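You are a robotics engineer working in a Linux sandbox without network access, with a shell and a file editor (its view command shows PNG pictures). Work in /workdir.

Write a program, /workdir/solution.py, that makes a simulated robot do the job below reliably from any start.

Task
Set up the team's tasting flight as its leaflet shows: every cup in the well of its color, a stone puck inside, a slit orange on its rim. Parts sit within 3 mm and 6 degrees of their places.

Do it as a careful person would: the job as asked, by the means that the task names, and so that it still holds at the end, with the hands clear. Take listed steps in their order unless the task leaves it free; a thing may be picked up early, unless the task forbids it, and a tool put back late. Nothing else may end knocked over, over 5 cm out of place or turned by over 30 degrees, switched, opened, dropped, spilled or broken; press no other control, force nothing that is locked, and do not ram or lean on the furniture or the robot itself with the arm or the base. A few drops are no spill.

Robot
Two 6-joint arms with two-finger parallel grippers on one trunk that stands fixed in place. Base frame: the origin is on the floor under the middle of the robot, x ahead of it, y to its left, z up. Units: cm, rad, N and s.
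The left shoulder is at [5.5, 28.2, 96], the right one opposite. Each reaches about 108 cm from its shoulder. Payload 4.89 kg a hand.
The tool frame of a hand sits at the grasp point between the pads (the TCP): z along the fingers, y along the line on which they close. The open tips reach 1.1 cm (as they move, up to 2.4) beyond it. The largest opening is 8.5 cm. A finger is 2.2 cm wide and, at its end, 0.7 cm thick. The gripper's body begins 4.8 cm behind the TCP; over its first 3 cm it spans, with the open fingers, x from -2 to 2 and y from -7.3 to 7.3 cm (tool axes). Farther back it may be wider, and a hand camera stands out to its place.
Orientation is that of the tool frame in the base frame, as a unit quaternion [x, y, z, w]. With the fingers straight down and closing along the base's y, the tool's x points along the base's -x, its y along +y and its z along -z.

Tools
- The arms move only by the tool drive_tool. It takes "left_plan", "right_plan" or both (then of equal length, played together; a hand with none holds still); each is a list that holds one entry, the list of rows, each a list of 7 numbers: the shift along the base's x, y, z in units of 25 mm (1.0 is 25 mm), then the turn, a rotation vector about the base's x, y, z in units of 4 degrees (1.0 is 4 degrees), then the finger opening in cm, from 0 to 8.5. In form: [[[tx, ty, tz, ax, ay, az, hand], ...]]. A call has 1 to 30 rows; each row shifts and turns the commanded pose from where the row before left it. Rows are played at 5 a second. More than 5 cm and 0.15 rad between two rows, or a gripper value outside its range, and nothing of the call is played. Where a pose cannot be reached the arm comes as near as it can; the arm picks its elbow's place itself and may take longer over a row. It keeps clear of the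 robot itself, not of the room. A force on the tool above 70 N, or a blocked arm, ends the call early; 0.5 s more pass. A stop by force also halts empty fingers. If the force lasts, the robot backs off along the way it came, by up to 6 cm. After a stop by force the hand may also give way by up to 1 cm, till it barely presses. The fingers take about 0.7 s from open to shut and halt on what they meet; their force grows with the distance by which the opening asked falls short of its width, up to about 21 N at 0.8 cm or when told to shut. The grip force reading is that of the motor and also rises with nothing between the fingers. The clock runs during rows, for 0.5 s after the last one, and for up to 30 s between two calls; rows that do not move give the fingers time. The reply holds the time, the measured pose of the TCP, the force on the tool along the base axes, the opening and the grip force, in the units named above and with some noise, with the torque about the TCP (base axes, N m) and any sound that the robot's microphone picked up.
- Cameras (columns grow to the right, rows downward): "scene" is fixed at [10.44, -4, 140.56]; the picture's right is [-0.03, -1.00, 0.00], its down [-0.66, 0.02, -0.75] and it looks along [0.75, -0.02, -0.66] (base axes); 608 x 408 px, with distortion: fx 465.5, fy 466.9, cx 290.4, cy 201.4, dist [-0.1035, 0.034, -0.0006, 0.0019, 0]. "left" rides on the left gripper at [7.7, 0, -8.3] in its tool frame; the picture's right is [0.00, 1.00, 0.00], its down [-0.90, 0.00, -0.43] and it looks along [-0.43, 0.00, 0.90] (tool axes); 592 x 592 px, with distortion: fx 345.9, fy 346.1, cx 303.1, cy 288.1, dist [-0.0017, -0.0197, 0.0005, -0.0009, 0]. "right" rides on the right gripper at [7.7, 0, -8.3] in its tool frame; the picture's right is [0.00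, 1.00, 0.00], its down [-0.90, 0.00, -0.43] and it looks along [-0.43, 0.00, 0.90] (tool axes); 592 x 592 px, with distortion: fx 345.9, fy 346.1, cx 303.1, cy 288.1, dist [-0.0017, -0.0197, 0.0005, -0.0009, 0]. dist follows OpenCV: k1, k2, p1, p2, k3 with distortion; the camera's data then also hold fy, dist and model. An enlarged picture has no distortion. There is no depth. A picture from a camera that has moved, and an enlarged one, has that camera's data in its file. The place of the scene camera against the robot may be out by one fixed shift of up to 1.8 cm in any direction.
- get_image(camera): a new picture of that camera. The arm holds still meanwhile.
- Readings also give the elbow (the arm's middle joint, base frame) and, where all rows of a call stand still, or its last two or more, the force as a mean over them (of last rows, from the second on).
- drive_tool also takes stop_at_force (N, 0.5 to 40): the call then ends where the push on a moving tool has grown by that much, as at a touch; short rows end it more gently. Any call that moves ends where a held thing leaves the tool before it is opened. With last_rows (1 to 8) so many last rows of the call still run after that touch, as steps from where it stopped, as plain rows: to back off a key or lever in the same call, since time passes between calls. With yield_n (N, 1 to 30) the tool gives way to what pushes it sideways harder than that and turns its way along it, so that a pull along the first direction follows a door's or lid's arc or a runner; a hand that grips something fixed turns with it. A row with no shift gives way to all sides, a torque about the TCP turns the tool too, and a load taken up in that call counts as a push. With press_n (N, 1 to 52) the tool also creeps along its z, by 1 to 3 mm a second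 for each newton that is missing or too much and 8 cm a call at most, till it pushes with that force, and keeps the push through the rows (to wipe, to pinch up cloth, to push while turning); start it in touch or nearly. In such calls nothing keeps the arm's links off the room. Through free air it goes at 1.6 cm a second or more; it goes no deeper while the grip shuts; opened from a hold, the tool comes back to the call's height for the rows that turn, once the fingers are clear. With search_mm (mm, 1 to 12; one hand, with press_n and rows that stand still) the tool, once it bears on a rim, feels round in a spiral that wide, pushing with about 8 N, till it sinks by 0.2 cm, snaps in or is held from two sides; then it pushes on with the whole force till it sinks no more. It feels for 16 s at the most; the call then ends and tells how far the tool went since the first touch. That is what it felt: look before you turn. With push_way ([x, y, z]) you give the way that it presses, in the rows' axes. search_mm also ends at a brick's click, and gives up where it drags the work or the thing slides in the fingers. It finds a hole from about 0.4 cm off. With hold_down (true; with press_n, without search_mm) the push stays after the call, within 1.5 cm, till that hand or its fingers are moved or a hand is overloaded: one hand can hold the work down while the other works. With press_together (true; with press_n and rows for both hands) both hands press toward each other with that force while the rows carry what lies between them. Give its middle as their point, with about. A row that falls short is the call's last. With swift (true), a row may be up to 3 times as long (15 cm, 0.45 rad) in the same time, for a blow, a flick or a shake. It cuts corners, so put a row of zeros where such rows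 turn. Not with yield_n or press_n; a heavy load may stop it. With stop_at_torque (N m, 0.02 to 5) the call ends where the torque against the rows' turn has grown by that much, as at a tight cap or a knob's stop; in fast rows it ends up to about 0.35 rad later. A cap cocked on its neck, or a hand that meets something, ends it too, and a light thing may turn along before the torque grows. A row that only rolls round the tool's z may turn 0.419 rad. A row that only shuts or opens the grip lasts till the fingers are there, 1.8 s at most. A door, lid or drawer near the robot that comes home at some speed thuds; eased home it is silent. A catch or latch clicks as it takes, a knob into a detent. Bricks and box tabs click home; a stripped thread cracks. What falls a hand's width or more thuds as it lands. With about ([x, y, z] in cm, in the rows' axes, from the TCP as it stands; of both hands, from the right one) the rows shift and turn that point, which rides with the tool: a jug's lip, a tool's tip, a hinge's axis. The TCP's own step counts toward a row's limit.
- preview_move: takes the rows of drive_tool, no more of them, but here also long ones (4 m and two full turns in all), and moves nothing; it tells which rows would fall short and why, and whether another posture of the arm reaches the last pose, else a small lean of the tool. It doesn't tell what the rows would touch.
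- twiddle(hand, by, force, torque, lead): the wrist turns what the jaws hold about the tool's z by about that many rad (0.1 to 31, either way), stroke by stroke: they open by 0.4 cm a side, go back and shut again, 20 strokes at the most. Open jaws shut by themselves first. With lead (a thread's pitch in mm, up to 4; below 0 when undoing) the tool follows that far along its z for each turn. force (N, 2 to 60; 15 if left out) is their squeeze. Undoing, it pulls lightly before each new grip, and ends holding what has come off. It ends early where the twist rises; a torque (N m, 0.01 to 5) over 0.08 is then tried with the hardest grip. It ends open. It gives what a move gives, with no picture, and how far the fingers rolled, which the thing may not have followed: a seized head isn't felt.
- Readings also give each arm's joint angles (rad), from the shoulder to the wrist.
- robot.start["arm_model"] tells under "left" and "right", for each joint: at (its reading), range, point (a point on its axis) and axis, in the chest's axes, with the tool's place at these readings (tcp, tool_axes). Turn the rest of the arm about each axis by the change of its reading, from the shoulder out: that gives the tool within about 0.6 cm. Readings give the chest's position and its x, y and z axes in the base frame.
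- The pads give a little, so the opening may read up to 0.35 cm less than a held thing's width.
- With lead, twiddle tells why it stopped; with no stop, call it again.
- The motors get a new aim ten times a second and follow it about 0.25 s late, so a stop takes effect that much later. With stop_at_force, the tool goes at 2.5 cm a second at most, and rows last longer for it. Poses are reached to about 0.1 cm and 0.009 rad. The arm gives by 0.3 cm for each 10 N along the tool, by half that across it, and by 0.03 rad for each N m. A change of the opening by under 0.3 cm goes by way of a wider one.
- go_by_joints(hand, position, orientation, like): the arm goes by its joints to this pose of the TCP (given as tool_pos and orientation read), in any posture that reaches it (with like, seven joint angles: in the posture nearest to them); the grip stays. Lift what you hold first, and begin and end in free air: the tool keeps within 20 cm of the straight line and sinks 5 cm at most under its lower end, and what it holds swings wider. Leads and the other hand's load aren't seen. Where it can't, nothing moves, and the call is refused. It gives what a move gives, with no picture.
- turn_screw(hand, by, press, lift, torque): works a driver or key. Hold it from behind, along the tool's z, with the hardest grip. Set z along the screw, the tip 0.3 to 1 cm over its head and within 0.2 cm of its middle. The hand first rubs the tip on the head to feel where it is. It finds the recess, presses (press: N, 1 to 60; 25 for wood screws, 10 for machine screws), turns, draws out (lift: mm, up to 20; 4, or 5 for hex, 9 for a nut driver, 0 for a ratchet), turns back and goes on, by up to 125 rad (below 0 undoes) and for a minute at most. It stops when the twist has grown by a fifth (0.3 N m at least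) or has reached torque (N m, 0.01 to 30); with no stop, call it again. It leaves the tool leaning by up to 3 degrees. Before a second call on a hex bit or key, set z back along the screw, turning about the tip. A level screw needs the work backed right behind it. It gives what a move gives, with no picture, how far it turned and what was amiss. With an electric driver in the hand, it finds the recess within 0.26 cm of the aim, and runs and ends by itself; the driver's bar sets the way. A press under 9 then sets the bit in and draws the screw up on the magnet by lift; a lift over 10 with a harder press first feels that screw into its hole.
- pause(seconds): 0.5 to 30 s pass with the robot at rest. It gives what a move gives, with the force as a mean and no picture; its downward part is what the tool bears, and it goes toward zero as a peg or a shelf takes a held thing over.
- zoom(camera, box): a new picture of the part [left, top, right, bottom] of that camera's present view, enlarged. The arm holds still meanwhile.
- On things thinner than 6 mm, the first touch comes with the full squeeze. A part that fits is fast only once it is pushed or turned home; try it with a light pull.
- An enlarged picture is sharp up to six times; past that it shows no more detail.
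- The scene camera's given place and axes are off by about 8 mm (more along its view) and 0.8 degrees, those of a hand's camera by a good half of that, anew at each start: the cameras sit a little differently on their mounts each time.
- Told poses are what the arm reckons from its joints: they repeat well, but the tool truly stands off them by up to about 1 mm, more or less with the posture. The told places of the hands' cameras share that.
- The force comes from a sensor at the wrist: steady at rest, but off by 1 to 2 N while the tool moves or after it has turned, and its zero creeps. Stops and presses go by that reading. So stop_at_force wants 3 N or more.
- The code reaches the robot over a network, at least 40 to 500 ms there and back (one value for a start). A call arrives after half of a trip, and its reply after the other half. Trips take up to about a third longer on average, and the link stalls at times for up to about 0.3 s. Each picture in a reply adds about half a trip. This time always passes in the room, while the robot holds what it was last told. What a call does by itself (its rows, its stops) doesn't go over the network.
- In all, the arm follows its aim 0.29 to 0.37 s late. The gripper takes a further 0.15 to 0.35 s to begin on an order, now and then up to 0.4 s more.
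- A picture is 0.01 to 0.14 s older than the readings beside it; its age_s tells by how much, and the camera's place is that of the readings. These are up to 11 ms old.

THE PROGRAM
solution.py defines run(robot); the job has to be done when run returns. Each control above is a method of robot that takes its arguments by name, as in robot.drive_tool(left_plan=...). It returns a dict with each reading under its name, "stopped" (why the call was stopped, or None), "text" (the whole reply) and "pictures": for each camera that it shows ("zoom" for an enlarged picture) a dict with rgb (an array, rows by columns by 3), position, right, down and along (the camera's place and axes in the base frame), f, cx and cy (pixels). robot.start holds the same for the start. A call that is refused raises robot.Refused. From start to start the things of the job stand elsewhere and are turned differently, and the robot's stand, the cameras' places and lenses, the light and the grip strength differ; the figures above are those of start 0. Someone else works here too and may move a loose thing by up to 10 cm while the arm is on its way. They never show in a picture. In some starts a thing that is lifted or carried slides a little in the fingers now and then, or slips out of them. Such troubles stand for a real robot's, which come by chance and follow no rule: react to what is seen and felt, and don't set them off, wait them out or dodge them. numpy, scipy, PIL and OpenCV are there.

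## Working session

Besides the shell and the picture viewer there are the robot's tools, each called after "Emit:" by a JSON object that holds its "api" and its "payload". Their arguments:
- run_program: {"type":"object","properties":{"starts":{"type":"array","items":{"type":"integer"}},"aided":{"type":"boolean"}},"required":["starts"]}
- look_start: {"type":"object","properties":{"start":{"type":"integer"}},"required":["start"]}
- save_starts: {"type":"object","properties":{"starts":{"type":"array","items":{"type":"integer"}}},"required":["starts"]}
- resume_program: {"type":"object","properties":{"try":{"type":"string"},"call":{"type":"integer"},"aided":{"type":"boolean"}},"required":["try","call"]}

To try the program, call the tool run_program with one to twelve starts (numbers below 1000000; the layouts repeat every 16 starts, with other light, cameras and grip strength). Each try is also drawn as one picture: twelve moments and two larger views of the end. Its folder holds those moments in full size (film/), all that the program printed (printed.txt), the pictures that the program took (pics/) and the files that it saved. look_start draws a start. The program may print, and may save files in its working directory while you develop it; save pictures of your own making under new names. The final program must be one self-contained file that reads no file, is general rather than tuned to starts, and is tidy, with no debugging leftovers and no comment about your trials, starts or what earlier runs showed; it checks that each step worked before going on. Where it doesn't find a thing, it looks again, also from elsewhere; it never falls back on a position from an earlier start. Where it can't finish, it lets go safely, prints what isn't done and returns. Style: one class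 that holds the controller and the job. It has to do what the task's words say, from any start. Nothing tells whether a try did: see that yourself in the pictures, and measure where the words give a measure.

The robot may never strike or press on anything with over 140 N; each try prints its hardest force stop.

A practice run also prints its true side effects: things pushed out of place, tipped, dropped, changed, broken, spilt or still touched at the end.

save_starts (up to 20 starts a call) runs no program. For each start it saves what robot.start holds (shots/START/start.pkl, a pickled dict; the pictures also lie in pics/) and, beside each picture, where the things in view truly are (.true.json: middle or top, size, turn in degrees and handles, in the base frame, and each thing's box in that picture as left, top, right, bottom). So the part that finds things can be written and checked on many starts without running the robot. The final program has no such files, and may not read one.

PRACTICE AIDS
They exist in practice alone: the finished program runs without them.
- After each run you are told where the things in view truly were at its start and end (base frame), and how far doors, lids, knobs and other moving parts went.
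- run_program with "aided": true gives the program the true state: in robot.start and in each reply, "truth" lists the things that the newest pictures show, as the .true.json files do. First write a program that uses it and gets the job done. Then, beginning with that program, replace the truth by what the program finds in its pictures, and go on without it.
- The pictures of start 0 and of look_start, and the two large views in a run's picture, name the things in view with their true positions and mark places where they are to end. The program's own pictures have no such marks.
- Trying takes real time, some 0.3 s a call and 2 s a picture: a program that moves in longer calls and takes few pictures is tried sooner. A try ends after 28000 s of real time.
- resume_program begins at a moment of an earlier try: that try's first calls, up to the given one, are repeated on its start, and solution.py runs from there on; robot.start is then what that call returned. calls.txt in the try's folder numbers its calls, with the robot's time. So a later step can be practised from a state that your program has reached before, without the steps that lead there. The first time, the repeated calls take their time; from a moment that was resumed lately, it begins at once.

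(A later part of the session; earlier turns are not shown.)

View /workdir/pics/a.png

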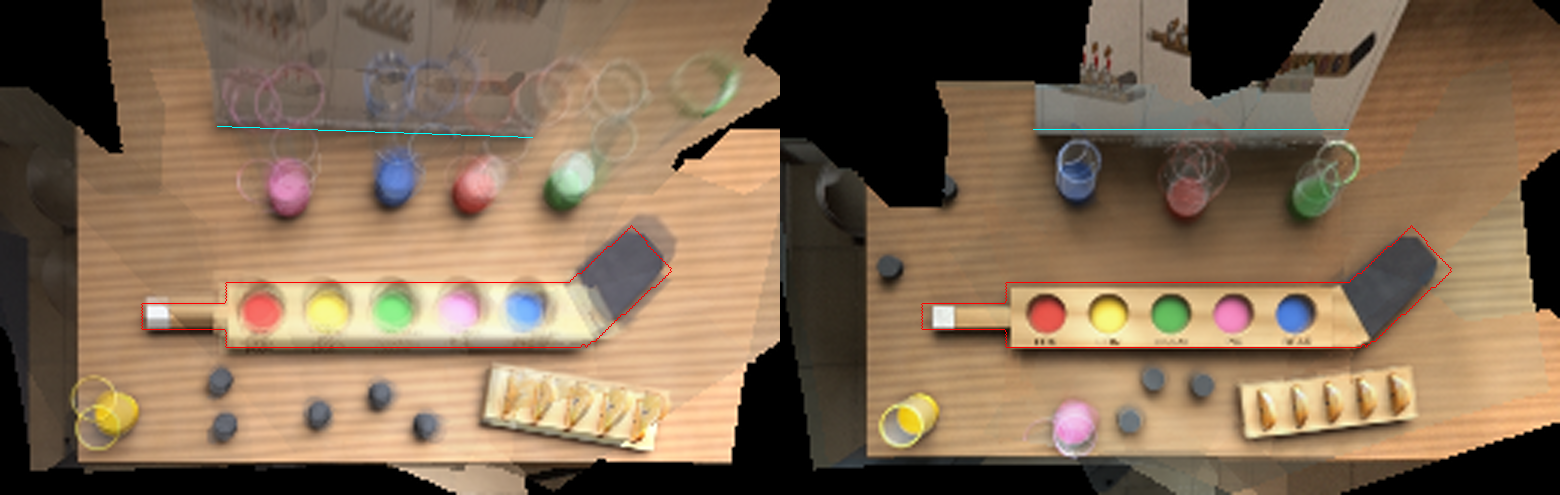

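```bash
cd /workdir && ls -la . dev runs && cat dev/p0_head.py
```

```text
.:
total 52
drwxr-xr-x  7 agent agent  4096 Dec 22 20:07 .
drwxr-xr-x 22 root  root   4096 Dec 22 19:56 ..
-rw-r--r--  1 agent agent   645 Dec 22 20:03 cams.py
drwxr-xr-x  2 agent agent  4096 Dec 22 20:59 dev
drwxr-xr-x  2 agent agent  4096 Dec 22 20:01 pics
drwxr-xr-x 15 agent agent  4096 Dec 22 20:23 runs
drwxr-xr-x 34 agent agent  4096 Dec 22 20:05 shots
-rw-r--r--  1 agent agent 20373 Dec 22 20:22 solution.py
drwxr-xr-x  3 agent agent  4096 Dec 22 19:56 start0

dev:
total 96
drwxr-xr-x 2 agent agent  4096 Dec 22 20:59 .
drwxr-xr-x 7 agent agent  4096 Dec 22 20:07 ..
-rw-r--r-- 1 agent agent  1839 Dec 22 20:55 common.py
-rw-r--r-- 1 agent agent  2234 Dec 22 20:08 lib0.py
-rw-r--r-- 1 agent agent  1454 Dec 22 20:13 m1.py
-rw-r--r-- 1 agent agent   434 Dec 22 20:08 mont.py
-rw-r--r-- 1 agent agent 13431 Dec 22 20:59 p0_head.py
-rw-r--r-- 1 agent agent 15077 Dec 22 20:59 p1_ctrl.py
-rw-r--r-- 1 agent agent  6764 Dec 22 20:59 p2_see.py
-rw-r--r-- 1 agent agent   495 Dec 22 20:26 t1.py
-rw-r--r-- 1 agent agent  2114 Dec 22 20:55 t2.py
-rw-r--r-- 1 agent agent  2372 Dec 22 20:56 t3.py
-rw-r--r-- 1 agent agent  1670 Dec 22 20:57 t4.py
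-rw-r--r-- 1 agent agent  1557 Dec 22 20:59 t5.py
-rw-r--r-- 1 agent agent  1980 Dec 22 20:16 t_board.py
-rw-r--r-- 1 agent agent  1499 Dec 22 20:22 x_collect.py

runs:
total 60
drwxr-xr-x 15 agent agent 4096 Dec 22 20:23 .
drwxr-xr-x  7 agent agent 4096 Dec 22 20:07 ..
drwxr-xr-x  3 agent agent 4096 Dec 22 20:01 002_start10
drwxr-xr-x  4 agent agent 4096 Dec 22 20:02 003_start10
drwxr-xr-x  4 agent agent 4096 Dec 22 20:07 005_start0
drwxr-xr-x  4 agent agent 4096 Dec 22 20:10 006_start0
drwxr-xr-x  4 agent agent 4096 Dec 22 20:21 007_start0
drwxr-xr-x  4 agent agent 4096 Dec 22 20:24 008_start10
drwxr-xr-x  4 agent agent 4096 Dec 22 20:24 008_start11
drwxr-xr-x  4 agent agent 4096 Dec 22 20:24 008_start15
drwxr-xr-x  4 agent agent 4096 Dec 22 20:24 008_start18
drwxr-xr-x  4 agent agent 4096 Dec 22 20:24 008_start19
drwxr-xr-x  4 agent agent 4096 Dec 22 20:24 008_start21
drwxr-xr-x  4 agent agent 4096 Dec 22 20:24 008_start24
drwxr-xr-x  4 agent agent 4096 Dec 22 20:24 008_start4
"""Set up the tasting flight as its leaflet shows: cups, then pucks, then oranges.

Lengths are in cm and angles in degrees. A pose of a hand is [x, y, z, yaw, lean]:
the tool points down, is leant about its closing axis (above zero: away from its
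camera's side) and is then turned about the vertical. The board's frame has its
origin in the middle well and its x toward the blade.
"""
import itertools
from types import SimpleNamespace

import cv2
import numpy as np
from scipy.optimize import least_squares
from scipy.spatial.transform import Rotation

HANDS = ("left", "right")
OPEN = 8.5
CAMERA = np.array([7.7, 0.0, -8.3])
CAMERA_AXIS = np.array([-0.43, 0.0, 0.903])

# The kit. HUES gives each color's hue and spread, in the order of the wells.
HUES = {"red": (2, 13), "yellow": (49, 11), "green": (118, 40), "pink": (320, 25), "blue": (218, 22)}
TABLE = 74.0
BOARD_TOP, WELL_FLOOR, WELL_PITCH = 1.8, 0.8, 8.4
CUP_RADIUS, CUP_HEIGHT, CUP_FLOOR, RIM_MIDDLE = 2.6, 5.6, 1.4, 2.475
PUCK_RADIUS, PUCK_HEIGHT = 1.5, 1.6
ORANGE_RADIUS, ORANGE_THICK, SLIT_DEPTH = 2.7, 0.7, 1.3
RACK_TOP, RACK_FLOOR, RACK_PITCH = 1.2, 0.5, 4.4
ORANGE_BEARING = 55.0
LEAFLET_LEAN = 25.0

# A map of the table in the board's frame.
MAP_CELL = 0.4
MAP_X, MAP_Y = np.arange(-52, 52, MAP_CELL), np.arange(-24, 42, MAP_CELL)


def turn(axis, degrees):
    """Rotation matrices about the axis 0, 1 or 2."""
    angle = np.radians(np.asarray(degrees, float))
    i, j = (axis + 1) % 3, (axis + 2) % 3
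    matrix = np.zeros(angle.shape + (3, 3))
    matrix[..., axis, axis] = 1
    matrix[..., i, i] = matrix[..., j, j] = np.cos(angle)
    matrix[..., j, i], matrix[..., i, j] = np.sin(angle), -np.sin(angle)
    return matrix


def upright(pose):
    """Axes of a thing with this pose that stands upright at zero lean."""
    return turn(2, pose[..., 3]) @ turn(1, -pose[..., 4])


def tool_axes(pose):
    return upright(pose) * [-1, 1, -1]


def wrap(degrees, period=360):
    return (degrees + period / 2) % period - period / 2


def bearing(vector):
    return np.degrees(np.arctan2(vector[..., 1], vector[..., 0]))


def tip_reach(opening):
    """How far the finger tips stand beyond the TCP."""
    return np.sqrt(5.7 ** 2 - (opening / 2 - 0.6) ** 2) - 3.28


def hand_balls(opening):
    """Balls (x, y, z, radius) in the tool frame that cover fingers, gripper and camera."""
    tip, half = tip_reach(opening), opening / 2
    balls = [(7.7, 0, -9.5, 2.8), (4.5, 0, -11, 2.5), (-5.5, 0, -13, 3.2), (0, 0, -7.2, 2.4)]
    balls += [(0, 0, z, 4.4) for z in (-10.5, -14, -18, -22, -26)]
    for side in (-1, 1):
        balls += [(x, side * (half + 0.35), tip - z, 0.4) for x in (-0.75, 0, 0.75) for z in (0.4, 1.4)]
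        balls += [(x, side * (half + 0.6), tip - 2.7, 0.7) for x in (-0.5, 0.5)]
        balls += [(0, side * (half + 1.0), tip - 4.6, 1.5), (0, side * (half / 2 + 3.2), -6.8, 2.1),
                  (0, side * 3.0, -6.8, 2.1)]
    return np.array(balls)


def prism(middle, half, yaw=0.0, rounding=0.0, axes=None):
    """An obstacle: a box whose outline in its own xy plane is widened by the rounding."""
    return np.asarray(middle, float), turn(2, yaw) if axes is None else axes, np.asarray(half, float), rounding


def prism_distance(shape, points):
    middle, axes, half, rounding = shape
    beyond = np.abs((points - middle) @ axes) - half
    across = np.hypot(np.maximum(beyond[..., 0], 0), np.maximum(beyond[..., 1], 0)) - rounding
    across += np.minimum(np.maximum(beyond[..., 0], beyond[..., 1]), 0)
    above = beyond[..., 2]
    return np.hypot(np.maximum(across, 0), np.maximum(above, 0)) + np.minimum(np.maximum(across, above), 0)


def board_shapes(place, yaw):
    """The board's tray, handle and blade, given a function that places board coordinates."""
    return [prism(place(1.5, -0.4), [23.5, 4.1, BOARD_TOP], yaw), prism(place(-27, -0.4), [6, 1.6, BOARD_TOP], yaw),
            prism(place(29, 3.5), [7.5, 3.8, BOARD_TOP + 0.1], yaw + 42)]


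ON_BOARD = np.min([prism_distance(shape, np.stack(np.broadcast_arrays(MAP_X, MAP_Y[:, None], 0), -1))
                   for shape in board_shapes(lambda x, y: [x, y, 0], 0)], axis=0) < 0.3


def project(view, points):
    """Pixels of points in the base frame; NaN for those far out of the view."""
    local = (points - view.position) @ view.axes
    depth = np.where(local[..., 2] > 1, local[..., 2], np.nan)
    x, y = local[..., 0] / depth, local[..., 1] / depth
    k1, k2, p1, p2, k3 = view.dist
    r2 = x * x + y * y
    r2 = np.where(r2 < 1.8, r2, np.nan)
    gain = 1 + r2 * (k1 + r2 * (k2 + r2 * k3))
    return view.centre + view.focal * np.stack([x * gain + 2 * p1 * x * y + p2 * (r2 + 2 * x * x),
                                                y * gain + 2 * p2 * x * y + p1 * (r2 + 2 * y * y)], -1)


def sample(image, pixels):
    """The image's values at a 2-D array of pixels; zero outside of it."""
    return cv2.remap(image, np.nan_to_num(pixels, nan=-9).astype(np.float32), None, cv2.INTER_LINEAR)


def ring_mean(image, inner, outer, cell):
    size = int(outer / cell)
    radius = np.hypot(*np.mgrid[-size:size + 1, -size:size + 1]) * cell
    kernel = ((radius >= inner) & (radius <= outer)).astype(np.float32)
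    return cv2.filter2D(image, -1, kernel / kernel.sum())


def peaks(image, count, apart):
    """The (row, column, value) of the highest spots, at least `apart` cells from each other."""
    image, found = image.copy(), []
    for _ in range(count):
        row, column = np.unravel_index(image.argmax(), image.shape)
        found.append((row, column, image[row, column]))
        cv2.circle(image, (int(column), int(row)), int(apart), -9, -1)
    return found


def best_stamp(image, stamp, size, cell, angles):
    """Where the weights stamp(x, y) answer best to the image: (answer, row, column, angle)."""
    ys, xs = np.mgrid[-size:size + cell / 2:cell, -size:size + cell / 2:cell]
    answers = []
    for angle in angles:
        c, s = turn(2, angle)[:2, 0]
        kernel = stamp(c * xs + s * ys, c * ys - s * xs).astype(np.float32)
        answer = cv2.filter2D(image, -1, kernel / kernel[kernel > 0].sum(), borderType=cv2.BORDER_CONSTANT)
        row, column, value = peaks(answer, 1, 1)[0]
        answers.append((value, row, column, angle))
    return max(answers)


def hsv(view):
    return cv2.split(cv2.cvtColor(cv2.GaussianBlur(view.rgb, (0, 0), 0.8).astype(np.float32) / 255,
                                  cv2.COLOR_RGB2HSV))


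def tints(view):
    """For each color of the kit, a picture of how well each pixel shows it."""
    hue, saturation, value = hsv(view)
    strength = np.clip(saturation * value / (value + 0.05) / 0.3, 0, 1)
    return {color: strength * np.exp(-(wrap(hue - middle) / spread) ** 2) for color, (middle, spread) in HUES.items()}


def edge_field(view, blur):
    """The color gradient's outer product (xx, xy, yy) at each pixel; zero where the hand hides the view."""
    if blur not in view.fields:
        lab = cv2.cvtColor(view.rgb.astype(np.float32) / 255, cv2.COLOR_RGB2Lab) * np.float32([0.8, 1, 1])
        lab = cv2.GaussianBlur(lab, (0, 0), blur)
        gx, gy = (cv2.Scharr(lab, -1, k, 1 - k, scale=blur / 32) for k in (1, 0))
        view.fields[blur] = np.dstack([(gx * gx).sum(2), (gx * gy).sum(2), (gy * gy).sum(2), view.clear])
    return view.fields[blur]


def circle(radius, z, count=48, eye=None, facing=0):
    """Points and tangents of a level circle; with facing, of its half toward (+1) or away from (-1) the eye."""
    angle = np.linspace(0, 2 * np.pi, count, endpoint=False)
    out = np.column_stack([np.cos(angle), np.sin(angle), np.zeros(count)])
    lines = np.hstack([out * radius + [0, 0, z], np.cross([0, 0, 1], out)])
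    return lines[facing * (out @ eye - radius) > 0] if facing else lines


def segment(start, end, count):
    start, end = np.array(start, float), np.array(end, float)
    points = start + (np.arange(count)[:, None] + 0.5) / count * (end - start)
    return np.hstack([points, np.tile((end - start) / np.linalg.norm(end - start), (count, 1))])


def through(lines, eye, radius, z):
    """Which of the points are seen through a level round opening."""
    points = lines[:, :3]
    crossing = points + (eye - points) * ((z - points[:, 2:]) / (eye[2] - points[:, 2:]))
    return np.hypot(crossing[:, 0], crossing[:, 1]) < radius


def shifted(lines, x, y=0.0):
    return lines + [x, y, 0, 0, 0, 0]


def well_outline(eye):
    floor = circle(2.6, WELL_FLOOR, 64)
    return np.vstack([floor[through(floor, eye, 2.72, 1.6)], circle(2.77, 1.6, 64), circle(2.98, BOARD_TOP, 32)])


def puck_outline(eye):
    return np.vstack([circle(1.48, PUCK_HEIGHT - 0.05, 64, eye, -1), circle(1.42, PUCK_HEIGHT, 48, eye, 1),
                      circle(1.48, 0.05, 48, eye, 1)])


def rim_outline(eye):
    return np.vstack([circle(2.61, CUP_HEIGHT, 64), circle(2.33, CUP_HEIGHT, 64),
                      circle(2.61, CUP_HEIGHT - 0.25, 64, eye, 1), circle(2.33, CUP_HEIGHT - 0.25, 32, eye, -1)])


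def cup_outline(eye):
    return np.vstack([rim_outline(eye), circle(CUP_RADIUS, CUP_FLOOR, 64), circle(2.55, 0.03, 48, eye, 1)])


def orange_outline(eye, sunk=0.0):
    """The rind's two edges, and its ends as seen from the eye; the lowest `sunk` cm are hidden."""
    low = np.arcsin(sunk / ORANGE_RADIUS)
    toward = np.arctan2(eye[2], eye[0])
    spread = np.arccos(ORANGE_RADIUS / np.hypot(eye[0], eye[2]))
    first, last = max(low, toward - spread), min(np.pi - low, toward + spread)
    lines = []
    for y in (-ORANGE_THICK / 2, ORANGE_THICK / 2):
        angle = np.linspace(*((low, np.pi - low) if eye[1] / y > 1 else (first, last)), 40)
        out = np.column_stack([np.cos(angle), np.zeros(40), np.sin(angle)])
        lines.append(np.hstack([out * ORANGE_RADIUS + [0, y, 0], np.cross([0, 1, 0], out)]))
    for angle in (first, last):
        x, z = ORANGE_RADIUS * np.cos(angle), ORANGE_RADIUS * np.sin(angle)
        lines.append(segment([x, -0.3, z], [x, 0.3, z], 16))
    return np.vstack(lines)


def racked_outline(eye):
    return orange_outline(eye, RACK_TOP - RACK_FLOOR)


def rack_outline(eye):
    """The rack's top, with its x along the slots, and the ends of the slots."""
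    corners = [(x, y, RACK_TOP) for x, y in ((-3.5, -11.5), (3.5, -11.5), (3.5, 11.5), (-3.5, 11.5))]
    lines = [segment(corners[k - 1], corners[k], 30 if k % 2 else 60) for k in range(4)]
    for y in (np.arange(5) - 2) * RACK_PITCH:
        side = y + np.sign(eye[1] - y) * 0.4
        lines.append(segment([-2.6, side, RACK_TOP], [2.6, side, RACK_TOP], 10))
    return np.vstack(lines)


def edge_response(view, lines, poses, blur):
    """Edge strength across and along the lines for each pose, and whether each point is in view."""
    axes = upright(poses).transpose(0, 2, 1)
    pixels = project(view, poses[:, None, :3] + lines[:, :3] @ axes)
    middle = len(poses) // 2
    along = project(view, poses[middle, :3] + (lines[:, :3] + 0.05 * lines[:, 3:]) @ axes[middle]) - pixels[middle]
    tx, ty = np.nan_to_num(along / np.linalg.norm(along, axis=1, keepdims=True)).T
    xx, xy, yy, seen = np.moveaxis(sample(edge_field(view, blur), pixels), 2, 0)
    across = np.maximum(xx * ty * ty - 2 * xy * tx * ty + yy * tx * tx, 0)
    return across, np.maximum(xx + yy - across, 0), seen > 0.99


def fit_outline(views, outline, pose, spans):
    """The pose within the spans (along its own yaw's axes) at which the outline lies best on the pictures' edges.

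    Returns the pose, the share of its visible points that lie on an edge, and the share that is visible.
    """
    pose, spans = np.array(pose, float), np.array(spans, float)
    scale = max(view.focal[0] / np.linalg.norm(view.position - pose[:3]) for view in views)
    free = np.count_nonzero(spans)
    fine = 1.5 / scale * np.array([1, 1, 1, 15, 15])
    counts = np.minimum(np.ceil(spans / fine), (0, 60, 22, 8, 4, 3)[free]).astype(int)
    steps = spans / np.maximum(counts, 1)
    while True:
        blur = float(np.clip(np.round((steps / fine).max()), 1, 6))
        offsets = np.stack(np.meshgrid(*[np.arange(-n, n + 1) for n in counts], indexing="ij"), -1).reshape(-1, 5)
        poses = offsets * steps
        poses[:, :3] = poses[:, :3] @ turn(2, pose[3]).T
        poses += pose
        total, responses = 0, []
        for view in views:
            lines = outline((view.position - pose[:3]) @ upright(pose))
            across, along, seen = edge_response(view, lines, poses, blur)
            strength = across ** 0.25 - 0.5 * along ** 0.25
            total = total + np.where(seen, strength, np.mean(strength[seen]) if seen.any() else 0).sum(1)
            responses.append(((across > 6 * along + 0.5) & seen, seen))
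        best = np.argmax(total - 1e-6 * np.abs(offsets).sum(1))
        pose = poses[best]
        if (steps / fine).max() < 0.08:
            hits, seen = (np.concatenate([response[k][best] for response in responses]) for k in (0, 1))
            return pose, hits.sum() / max(seen.sum(), 1), seen.mean()
        counts, steps = np.minimum(counts, 3 if free < 4 else 2), steps / 2


def warmth(view):
    """How much redder than blue each pixel is: high on wood, highest on oranges, near zero on stone and paper."""
    red, green, blue = cv2.split(cv2.GaussianBlur(view.rgb, (0, 0), 0.8).astype(np.float32))
    return (red - blue) / (red + blue + 12)


class Trouble(Exception):
    """A step did not work out."""
```

```bash
cd /workdir && cat dev/p1_ctrl.py dev/p2_see.py
```

```text
class TastingFlight:
    """The controller of the two arms and the job."""

    def __init__(self, robot):
        self.robot = robot
        self.state = dict(robot.start)
        self.opening = {hand: OPEN for hand in HANDS}
        self.mount = {}
        self.table = TABLE
        self.board = self.rack = self.leaflet = None
        self.things = []
        self.links = {}
        for hand in HANDS:
            model = robot.start["arm_model"][hand]
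            point, axis = np.array(model["point"]), np.array(model["axis"])
            across, camera = axis[1], robot.start["pictures"][hand]
            lengths = [np.linalg.norm(np.cross(point[k + 1] - point[k], across)) for k in (2, 3)]
            self.links[hand] = SimpleNamespace(
                base=point[0] + robot.start["chest position"], spin=np.sign(axis[0][2]),
                shoulder=(point[1] - point[0]) @ across, offset=(point[5] - point[0]) @ across,
                upper=lengths[0], fore=lengths[1], wrist=abs((point[6] - point[5]) @ axis[5]),
                tool=abs((model["tcp"] - point[5]) @ axis[6]),
                lever=np.array([camera[key] for key in ("right", "down", "along")])
                @ (camera["position"] - np.array(robot.start[hand + "_tool_pos"])))

    # ------------------------------------------------------------------ arm model

    def pose(self, hand):
        axes = Rotation.from_quat(self.state[hand + "_orientation"]).as_matrix()
        heading = np.degrees(self.state[hand + "_joint angles"][0]) * self.links[hand].spin
        yaw = heading + wrap(bearing(axes[:, 1]) - 90 - heading)
        lean = np.degrees(np.arctan2(axes[:, 2] @ turn(2, yaw)[:, 0], -axes[2, 2]))
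        return np.array([*self.state[hand + "_tool_pos"], yaw, lean])

    def posture(self, hand, poses):
        """Heading, elbow bend, wrist roll and a cover of balls for the arm at each pose."""
        link, axes = self.links[hand], tool_axes(poses)
        wrist = poses[:, :3] - link.tool * axes[:, :, 2] - link.base
        radius = np.maximum(np.hypot(wrist[:, 0], wrist[:, 1]), abs(link.offset) + 0.01)
        heading = bearing(wrist) - np.degrees(np.arcsin(link.offset / radius))
        ahead, across = turn(2, heading)[:, :, 0], turn(2, heading)[:, :, 1]
        forward = np.cross(axes[:, :, 2], across)
        square = np.linalg.norm(forward, axis=1)
        forward /= np.maximum(square, 1e-6)[:, None]
        knuckle = wrist - link.wrist * forward - link.offset * across
        out, span = (knuckle * ahead).sum(1), np.linalg.norm(knuckle, axis=1)
        bend = np.degrees(np.arccos(np.clip(
            (span ** 2 - link.upper ** 2 - link.fore ** 2) / (2 * link.upper * link.fore), -1, 1)))
        rise = np.arctan2(knuckle[:, 2], out) + np.arccos(np.clip(
            (span ** 2 + link.upper ** 2 - link.fore ** 2) / (2 * link.upper * span), -1, 1))
        elbow = link.upper * (np.cos(rise)[:, None] * ahead + np.sin(rise)[:, None] * [0, 0, 1])
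        roll = np.degrees(np.arctan2((np.cross(forward, axes[:, :, 0]) * axes[:, :, 2]).sum(1),
                                     -(forward * axes[:, :, 0]).sum(1)))
        balls = [(elbow * t + link.shoulder * across, 6.5) for t in np.linspace(0, 1, 5)]
        balls += [(elbow + (knuckle - elbow) * t, 5.2) for t in np.linspace(0, 1, 7)]
        balls += [(knuckle + link.offset * across * t, 5.2) for t in (-0.2, 0.5, 1.0)]
        balls += [(wrist - link.wrist * forward * t, 4.8) for t in (0.5, 1.3)]
        return SimpleNamespace(
            heading=heading, bend=bend, roll=roll,
            reached=(bend > 7) & (bend < 155) & (np.abs(roll) < 168) & (out > 8) & (square > 0.45),
            centres=np.stack([centre for centre, _ in balls], 1) + link.base,
            radii=np.array([size for _, size in balls]))

    def unwound(self, hand, poses):
        """The same poses, with the yaw that the wrist can take without passing its stop."""
        poses = np.array(poses, float, ndmin=2)
        heading = self.posture(hand, poses).heading
        poses[:, 3] = heading + wrap(poses[:, 3] - heading)
        return poses

    def cover(self, hand, poses, tool_balls):
        arm = self.posture(hand, poses)
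        centres = poses[:, None, :3] + tool_balls[:, :3] @ tool_axes(poses).transpose(0, 2, 1)
        return arm, np.concatenate([centres, arm.centres], 1), np.concatenate([tool_balls[:, 3], arm.radii])

    def clearance(self, hand, poses, tool_balls, obstacles):
        """The least room at each pose; -inf where the arm does not reach it."""
        arm, centres, radii = self.cover(hand, poses, tool_balls)
        room = np.full(len(poses), -np.inf)
        centres = centres[arm.reached]
        margin = radii + np.where(radii > 2, 0.8, 0)
        least = np.full(len(centres), np.inf)
        for shape in obstacles:
            least = np.minimum(least, (prism_distance(shape, centres) - margin).min(1, initial=np.inf))
        other = self.other(hand)
        _, others, sizes = self.cover(other, self.pose(other)[None], hand_balls(OPEN))
        large = radii > 1
        for centre, size in zip(others[0][sizes > 1], sizes[sizes > 1]):
            gap = np.linalg.norm(centres[:, large] - centre, axis=2) - radii[large] - size - 3
            least = np.minimum(least, gap.min(1, initial=np.inf))
        room[arm.reached] = least
        return room

    @staticmethod
    def other(hand):
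        return HANDS[1 - HANDS.index(hand)]

    # ------------------------------------------------------------------ controller

    def call(self, control, **arguments):
        reply = getattr(self.robot, control)(**arguments)
        self.state.update(reply)
        return reply

    def play(self, hand, poses, rest=0, **options):
        """Drive through the poses, one row each. Returns why it stopped early, or None."""
        places = np.vstack([self.state[hand + "_tool_pos"], poses[:, :3]])
        axes = Rotation.concatenate([Rotation.from_quat(self.state[hand + "_orientation"]),
                                     Rotation.from_matrix(tool_axes(poses))])
        turns = (axes[1:] * axes[:-1].inv()).as_rotvec(degrees=True)
        rows = np.vstack([np.hstack([np.diff(places, axis=0) / 2.5, turns / 4]), np.zeros((rest, 6))])
        rows = [[*map(float, row), float(self.opening[hand])] for row in rows]
        for first in range(0, len(rows), 30):
            stopped = self.call("drive_tool", **{hand + "_plan": [rows[first:first + 30]]}, **options)["stopped"]
            if stopped:
                return stopped
        return None

    def leg(self, hand, start, goal, step, swing=False):
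        """Poses from start to goal: on a straight line, or in a swing about the arm's base."""
        count = int(np.ceil(max(np.linalg.norm(goal[:3] - start[:3]) * (1.3 if swing else 1) / step,
                                np.linalg.norm(goal[3:] - start[3:]) / min(7.5, 2.4 * step), 1)))
        share = np.linspace(0, 1, count + 1)[1:, None]
        poses = start + share * (goal - start)
        if swing:
            base = self.links[hand].base[:2]
            ends = [complex(*(pose[:2] - base)) for pose in (start, goal)]
            flat = (abs(ends[0]) + share * (abs(ends[1]) - abs(ends[0]))) * np.exp(
                1j * (np.angle(ends[0]) + share * np.angle(ends[1] / ends[0])))
            poses[:, :2] = base + np.hstack([flat.real, flat.imag])
        return poses

    def route(self, hand, goal, tool_balls, obstacles, step):
        """The lowest clear way to the goal, or None."""
        start, goal = self.pose(hand), self.unwound(hand, goal)[0]
        wanted = min(1.2, self.clearance(hand, np.array([start, goal]), tool_balls, obstacles).min() - 0.1)
        base = self.links[hand].base
        lowest = min(start[2], goal[2])
        for height, inward, swing in itertools.chain(
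                itertools.product(lowest + np.array([0, 2, 4, 6, 9, 13, 18]), [0], (False, True)),
                itertools.product(lowest + np.array([4, 9, 18, 28]), (6, 15, 30), (False, True))):
            corners = [start]
            for end in (start, goal):
                corner = end.copy()
                corner[2] = max(end[2], height)
                out = end[:2] - base[:2]
                corner[:2] -= out / np.linalg.norm(out) * np.clip(np.linalg.norm(out) - 55, 0, inward)
                corners.append(corner)
            corners.append(goal)
            legs = [(a, b, swing and k == 1) for k, (a, b) in enumerate(zip(corners, corners[1:]))
                    if k == 1 or np.abs(a - b).max() > 0.01]
            probes = np.vstack([self.leg(hand, a, b, 1.2, curved) for a, b, curved in legs])
            room = self.clearance(hand, probes, tool_balls, obstacles).min()
            if np.isfinite(room) and room >= wanted:
                return np.vstack([self.leg(hand, a, b, step, curved) for a, b, curved in legs])
        return None

    def travel(self, hand, goal):
        poses = self.route(hand, goal, hand_balls(self.opening[hand]), self.obstacles(), 4.5)
        if poses is None:
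            raise Trouble(f"no clear way for the {hand} hand")
        stopped = self.play(hand, poses, rest=1)
        if stopped or np.linalg.norm(self.pose(hand)[:3] - poses[-1, :3]) > 1:
            raise Trouble(f"the {hand} hand did not arrive ({stopped})")

    def park(self, hand):
        base = self.links[hand].base
        side = np.sign(base[1])
        goal = np.array([base[0] + 40, base[1] + 6 * side, self.table + 38, 25 * side, 0])
        if np.linalg.norm(self.pose(hand)[:3] - goal[:3]) > 2:
            self.travel(hand, goal)

    # ------------------------------------------------------------------ the room

    def on_board(self, x, y=0.0, z=0.0):
        """Base-frame points from coordinates in the board's frame, z above the table."""
        local = np.stack(np.broadcast_arrays(x, y, z), -1)
        return local @ turn(2, self.board[2]).T + [self.board[0], self.board[1], self.table]

    def obstacles(self, without=()):
        shapes = [prism([0, 0, self.table - 50], [500, 500, 50]), prism([6, 0, 75], [14, 60, 5]),
                  prism([0, 0, 110], [0, 0, 50], rounding=5)]
        if self.board is None:
            return shapes + [prism([100, 0, self.table], [80, 200, 22])]
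        yaw = self.board[2]
        shapes += board_shapes(self.on_board, yaw)
        x, y, skew, half = (0, 19, 0, 32) if self.leaflet is None else (*self.leaflet, 21.5)
        axes = turn(2, yaw + skew) @ turn(0, -LEAFLET_LEAN)
        shapes.append(prism(self.on_board(x, y) + axes @ [0, 5, 14.5], [half, 5, 15], axes=axes))
        if not self.things:
            shapes.append(prism(self.on_board(0, 5), [50, 30, 7], yaw))
        return shapes

    # ------------------------------------------------------------------ seeing

    def view(self, camera, picture):
        axes = np.column_stack([picture["right"], picture["down"], picture["along"]])
        view = SimpleNamespace(
            camera=camera, rgb=np.ascontiguousarray(picture["rgb"]), fields={},
            told_position=np.array(picture["position"]), told_axes=axes,
            focal=np.array([picture["f"], picture.get("fy", picture["f"])]),
            centre=np.array([picture["cx"], picture["cy"]]), dist=picture.get("dist", np.zeros(5)),
            clear=np.ones(picture["rgb"].shape[:2], np.float32))
        if camera in HANDS:
            view.told_position = self.state[camera + "_tool_pos"] + axes @ self.links[camera].lever
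        self.remount(view, self.mount.get(camera, np.zeros(6)))
        if camera in HANDS:
            self.hide_hand(view)
        return view

    def hide_hand(self, view):
        """Mark the pixels that the hand's own fingers and body cover."""
        pose, opening = self.pose(view.camera), self.state[view.camera + "_finger_gap"]
        tip, half = tip_reach(opening), opening / 2
        margin = 0.1 if view.camera in self.mount else 0.6
        parts = [((-1.1, 1.1), (half, half + 0.8), (tip - 3.8, tip)),
                 ((-0.8, 0.8), (half + 0.5, half + 1.5), (tip - 5, tip - 1.5)),
                 ((-1.6, 1.6), (half + 0.4, half + 3.2), (-7, tip - 3.6)),
                 ((-2, 2), (0, 7.3), (-7.5, -4.8)), ((-3.2, 3.2), (0, 2.2), (-7.5, -5.4))]
        for part, side in itertools.product(parts, (-1, 1)):
            corners = np.array(list(itertools.product(*[(low - margin, high + margin) for low, high in part])))
            local = (pose[:3] + corners * [1, side, 1] @ tool_axes(pose).T - view.position) @ view.axes
            pixels = view.centre + view.focal * local[:, :2] / np.maximum(local[:, 2:], 0.5)
            cv2.fillConvexPoly(view.clear, cv2.convexHull(pixels.round().astype(np.int32)), 0)

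    @staticmethod
    def remount(view, error):
        """Correct the view's place and axes by the camera's mounting error (shift, turn)."""
        view.position = view.told_position + view.told_axes @ error[:3]
        view.axes = view.told_axes @ Rotation.from_rotvec(error[3:], degrees=True).as_matrix()
        return view

    def look(self, camera):
        return self.view(camera, self.call("get_image", camera=camera)["pictures"][camera])

    def viewpoint(self, hand, target, distance, yaw, lean):
        """A clear pose near the one asked from which the hand's camera sees the target."""
        options = np.array(list(itertools.product(
            (0, -20, 20, -40, 40, -70, 70), (0, 10, -10, 20, 30, 45), (0, 6, 12, 20))), float)
        poses = np.zeros((len(options), 5))
        poses[:, 3:] = options[:, :2] + [yaw, lean]
        sight = turn(1, 7.0) @ CAMERA_AXIS
        offsets = CAMERA + (distance + options[:, 2:]) * sight
        poses[:, :3] = target - np.einsum("nij,nj->ni", tool_axes(poses), offsets)
        usable = self.clearance(hand, poses, hand_balls(OPEN), self.obstacles()) > 2
        usable &= self.posture(hand, poses).bend > 18
        if not usable.any():
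            return None
        return poses[np.argmin(np.where(usable, np.abs(options) @ [0.4, 1, 1.5], np.inf))]

    def spot_board(self, view):
        """Find the row of five colored wells anywhere in the view: (score, [x, y, yaw])."""
        cell = 0.5
        xs, ys = np.arange(15, 125, cell), np.arange(-100, 100, cell)
        pixels = project(view, np.stack(np.broadcast_arrays(xs, ys[:, None], self.table + 1.2), -1))
        spots = []
        for tint in tints(view).values():
            flat = sample(tint, pixels)
            spots.append(np.sqrt(np.clip(ring_mean(flat, 0, 1.8, cell) - ring_mean(flat, 3.2, 4, cell), 0, 1)))
        best = (0.0, None)
        for yaw in np.arange(-180, 180, 2.0):
            step = turn(2, yaw)[:2, 0] * WELL_PITCH / cell
            total = sum(cv2.warpAffine(spot, np.column_stack([np.eye(2), (2 - k) * step]), spot.shape[::-1])
                        for k, spot in enumerate(spots))
            row, column = np.unravel_index(total.argmax(), total.shape)
            if total[row, column] > best[0]:
                best = (total[row, column], np.array([xs[column], ys[row], yaw]))
        return best

    def calibrate(self, views):
        """Fit the mounting error of one camera, and the board's pose, to the wells in its views."""
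        camera = views[0].camera
        steps = (np.arange(5) - 2) * WELL_PITCH
        by_hand = camera in HANDS
        score, board = max((self.spot_board(view) for view in views[:2]), key=lambda found: found[0])
        if score < 2.7:
            raise Trouble(f"the {camera} camera does not see the board")
        doubt = [0.6] * 6 + [99] * 3 if by_hand else [1.5] * 6 + [0.01] * 3
        guess = np.concatenate([np.zeros(6), board if by_hand else self.board])

        def wells(pose, z):
            return np.array([*pose[:2], self.table + z]) + steps[:, None] * turn(2, pose[2])[:, 0]

        def misfit(x):
            places = wells(x[6:], 1.2)
            errors = [(project(self.remount(view, x[:6]), places[k]) - pixel) / view.focal[0]
                      * np.linalg.norm(view.position - places[k]) / 0.05 for view, k, pixel in sightings]
            return np.concatenate(errors + [(x - guess) / doubt])

        solution = np.concatenate([np.zeros(6), board])
        for span in (1.6, 0.4):
            sightings = []
            for view, (k, well) in itertools.product(views, enumerate(wells(solution[6:], 0))):
                pose, share, seen = fit_outline([self.remount(view, solution[:6])], well_outline,
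                                                [*well, 0, 0], [span, span, 0, 0, 0])
                if seen > 0.85 and share > 0.6:
                    sightings.append((view, k, project(view, pose[:3] + [0, 0, 1.2])))
            if len(sightings) < 2 * len(views):
                raise Trouble(f"the {camera} camera sees too few wells")
            solution = least_squares(misfit, solution, loss="soft_l1", f_scale=1.5).x
        self.mount[camera], self.board = solution[:6], solution[6:]
        for view in views:
            self.remount(view, solution[:6])

    def from_above(self, views, pictures, z):
        """The mean of one picture per view on the map of the table, and where any view saw the map."""
        points = self.on_board(MAP_X, MAP_Y[:, None], z)
        total = weight = 0
        for view, picture in zip(views, pictures):
            pixels = project(view, points)
            seen = (sample(view.clear, pixels) > 0.99) * np.float32(1 if view.camera in HANDS else 0.3)
            total, weight = total + seen * sample(picture, pixels), weight + seen
        return total / np.maximum(weight, 1e-6), weight > 0

    def map_point(self, row, column):
        return self.on_board(MAP_X[column], MAP_Y[row])

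    def confirm(self, views, outline, pose, spans):
        """Fit the outline in those views that show most of it: (pose, share of it on edges)."""
        pose = np.array(pose, float)
        showing = [view for view in views if edge_response(
            view, outline((view.position - pose[:3]) @ upright(pose)), pose[None], 1.0)[2].mean() > 0.6]
        showing.sort(key=lambda view: np.linalg.norm(view.position - pose[:3]))
        showing = [view for view in showing if view.camera in HANDS][:3] or showing[:1]
        if not showing:
            return pose, 0.0
        return fit_outline(showing, outline, pose, spans)[:2]

    def find_cup(self, views, color):
        """The pose of the cup of this color where it stands on the table, or None."""
        flat, _ = self.from_above(views, [tints(view)[color] for view in views], CUP_FLOOR)
        answer = ring_mean(flat, 0, 2.4, MAP_CELL) - 0.5 * ring_mean(flat, 3.4, 4.4, MAP_CELL)
        answer[ON_BOARD] = 0
        found = [self.confirm(views, cup_outline, [*self.map_point(row, column), 0, 0], [2, 2, 0, 0, 0])
                 for row, column, value in peaks(answer, 3, 4 / MAP_CELL) if value > 0.12]
        pose, share = max(found, key=lambda one: one[1], default=(None, 0))
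        self.log('cup', color, [round(float(x[1]), 2) for x in found])
        return pose if share > 0.6 else None

    def find_pucks(self, views):
        """The poses of the pucks that lie on the table."""
        flat, seen = self.from_above(views, [np.abs(warmth(view)) * 0 + warmth(view) for view in views], PUCK_HEIGHT)
        wood = np.median(flat[seen & ~ON_BOARD & (np.abs(MAP_Y) < 15)[:, None]])
        grey = np.clip((wood - flat) / 0.25, 0, 1) * seen
        answer = ring_mean(grey, 0, 1.3, MAP_CELL) - ring_mean(grey, 2.2, 3.0, MAP_CELL)
        answer[ON_BOARD] = 0
        found = [(*self.confirm(views, puck_outline, [*self.map_point(row, column), 0, 0], [1, 1, 0, 0, 0]), value)
                 for row, column, value in peaks(answer, 10, 2.5 / MAP_CELL) if value > 0.3]
        found = [one for one in found if not any(
            thing.kind == "cup" and np.linalg.norm(thing.pose[:2] - one[0][:2]) < 3.5 for thing in self.things)]
        self.log('pucks', [(round(float(x[1]), 2), round(float(x[2]), 2)) for x in found])
        found.sort(key=lambda one: -one[1] - one[2])
        return [pose for pose, share, _ in found if share > 0.7]

    def find_rack(self, views):
        """The pose of the rack, by the comb of oranges in it and by its pale top, or None."""
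        light, seen = self.from_above(views, [np.log(hsv(view)[2] + 0.05) for view in views], RACK_TOP)
        warm, _ = self.from_above(views, [warmth(view) for view in views], RACK_TOP + 0.8)
        free = seen & ~ON_BOARD
        pale = np.clip(light - np.median(light[free & (np.abs(MAP_Y) < 15)[:, None]]), -0.3, 0.6) * free

        def stamp(x, y):
            beyond = np.maximum(np.abs(x) - 3.5, np.abs(y) - 11.5)
            return (beyond < 0) * 1.0 - (beyond > 0) * (beyond < 2) * 1.15

        value, row, column, angle = best_stamp(pale, stamp, 15, MAP_CELL, range(0, 180, 3))
        pose, share = self.confirm(views, rack_outline, [*self.map_point(row, column), self.board[2] + angle, 0],
                                   [1.5, 1.5, 0, 6, 0])
        self.log('rack', value, share)
        return pose if share > 0.6 else None

    def find_leaflet(self, views):
        """The leaflet's lower edge in the board's frame as (x, y, skew), or None."""
        flat, seen = self.from_above(views, [warmth(view) for view in views], 0)
        wood = np.median(flat[seen & ~ON_BOARD & (np.abs(MAP_Y) < 15)[:, None]])
        paper = (np.clip((wood - flat) / 0.15, 0, 1) - 0.5) * seen * (MAP_Y > 8)[:, None]

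        def stamp(x, y):
            return (np.abs(y) < 2) * np.where(np.abs(x) < 21, np.sign(y), -0.5 * (np.abs(x) < 25))

        value, row, column, angle = best_stamp(paper.astype(np.float32), stamp, 26, MAP_CELL, range(-30, 31, 2))
        self.log('leaflet', value)
        return (MAP_X[column], MAP_Y[row], angle) if value > 0.3 else None

    def log(self, *a):
        print(*a)
```

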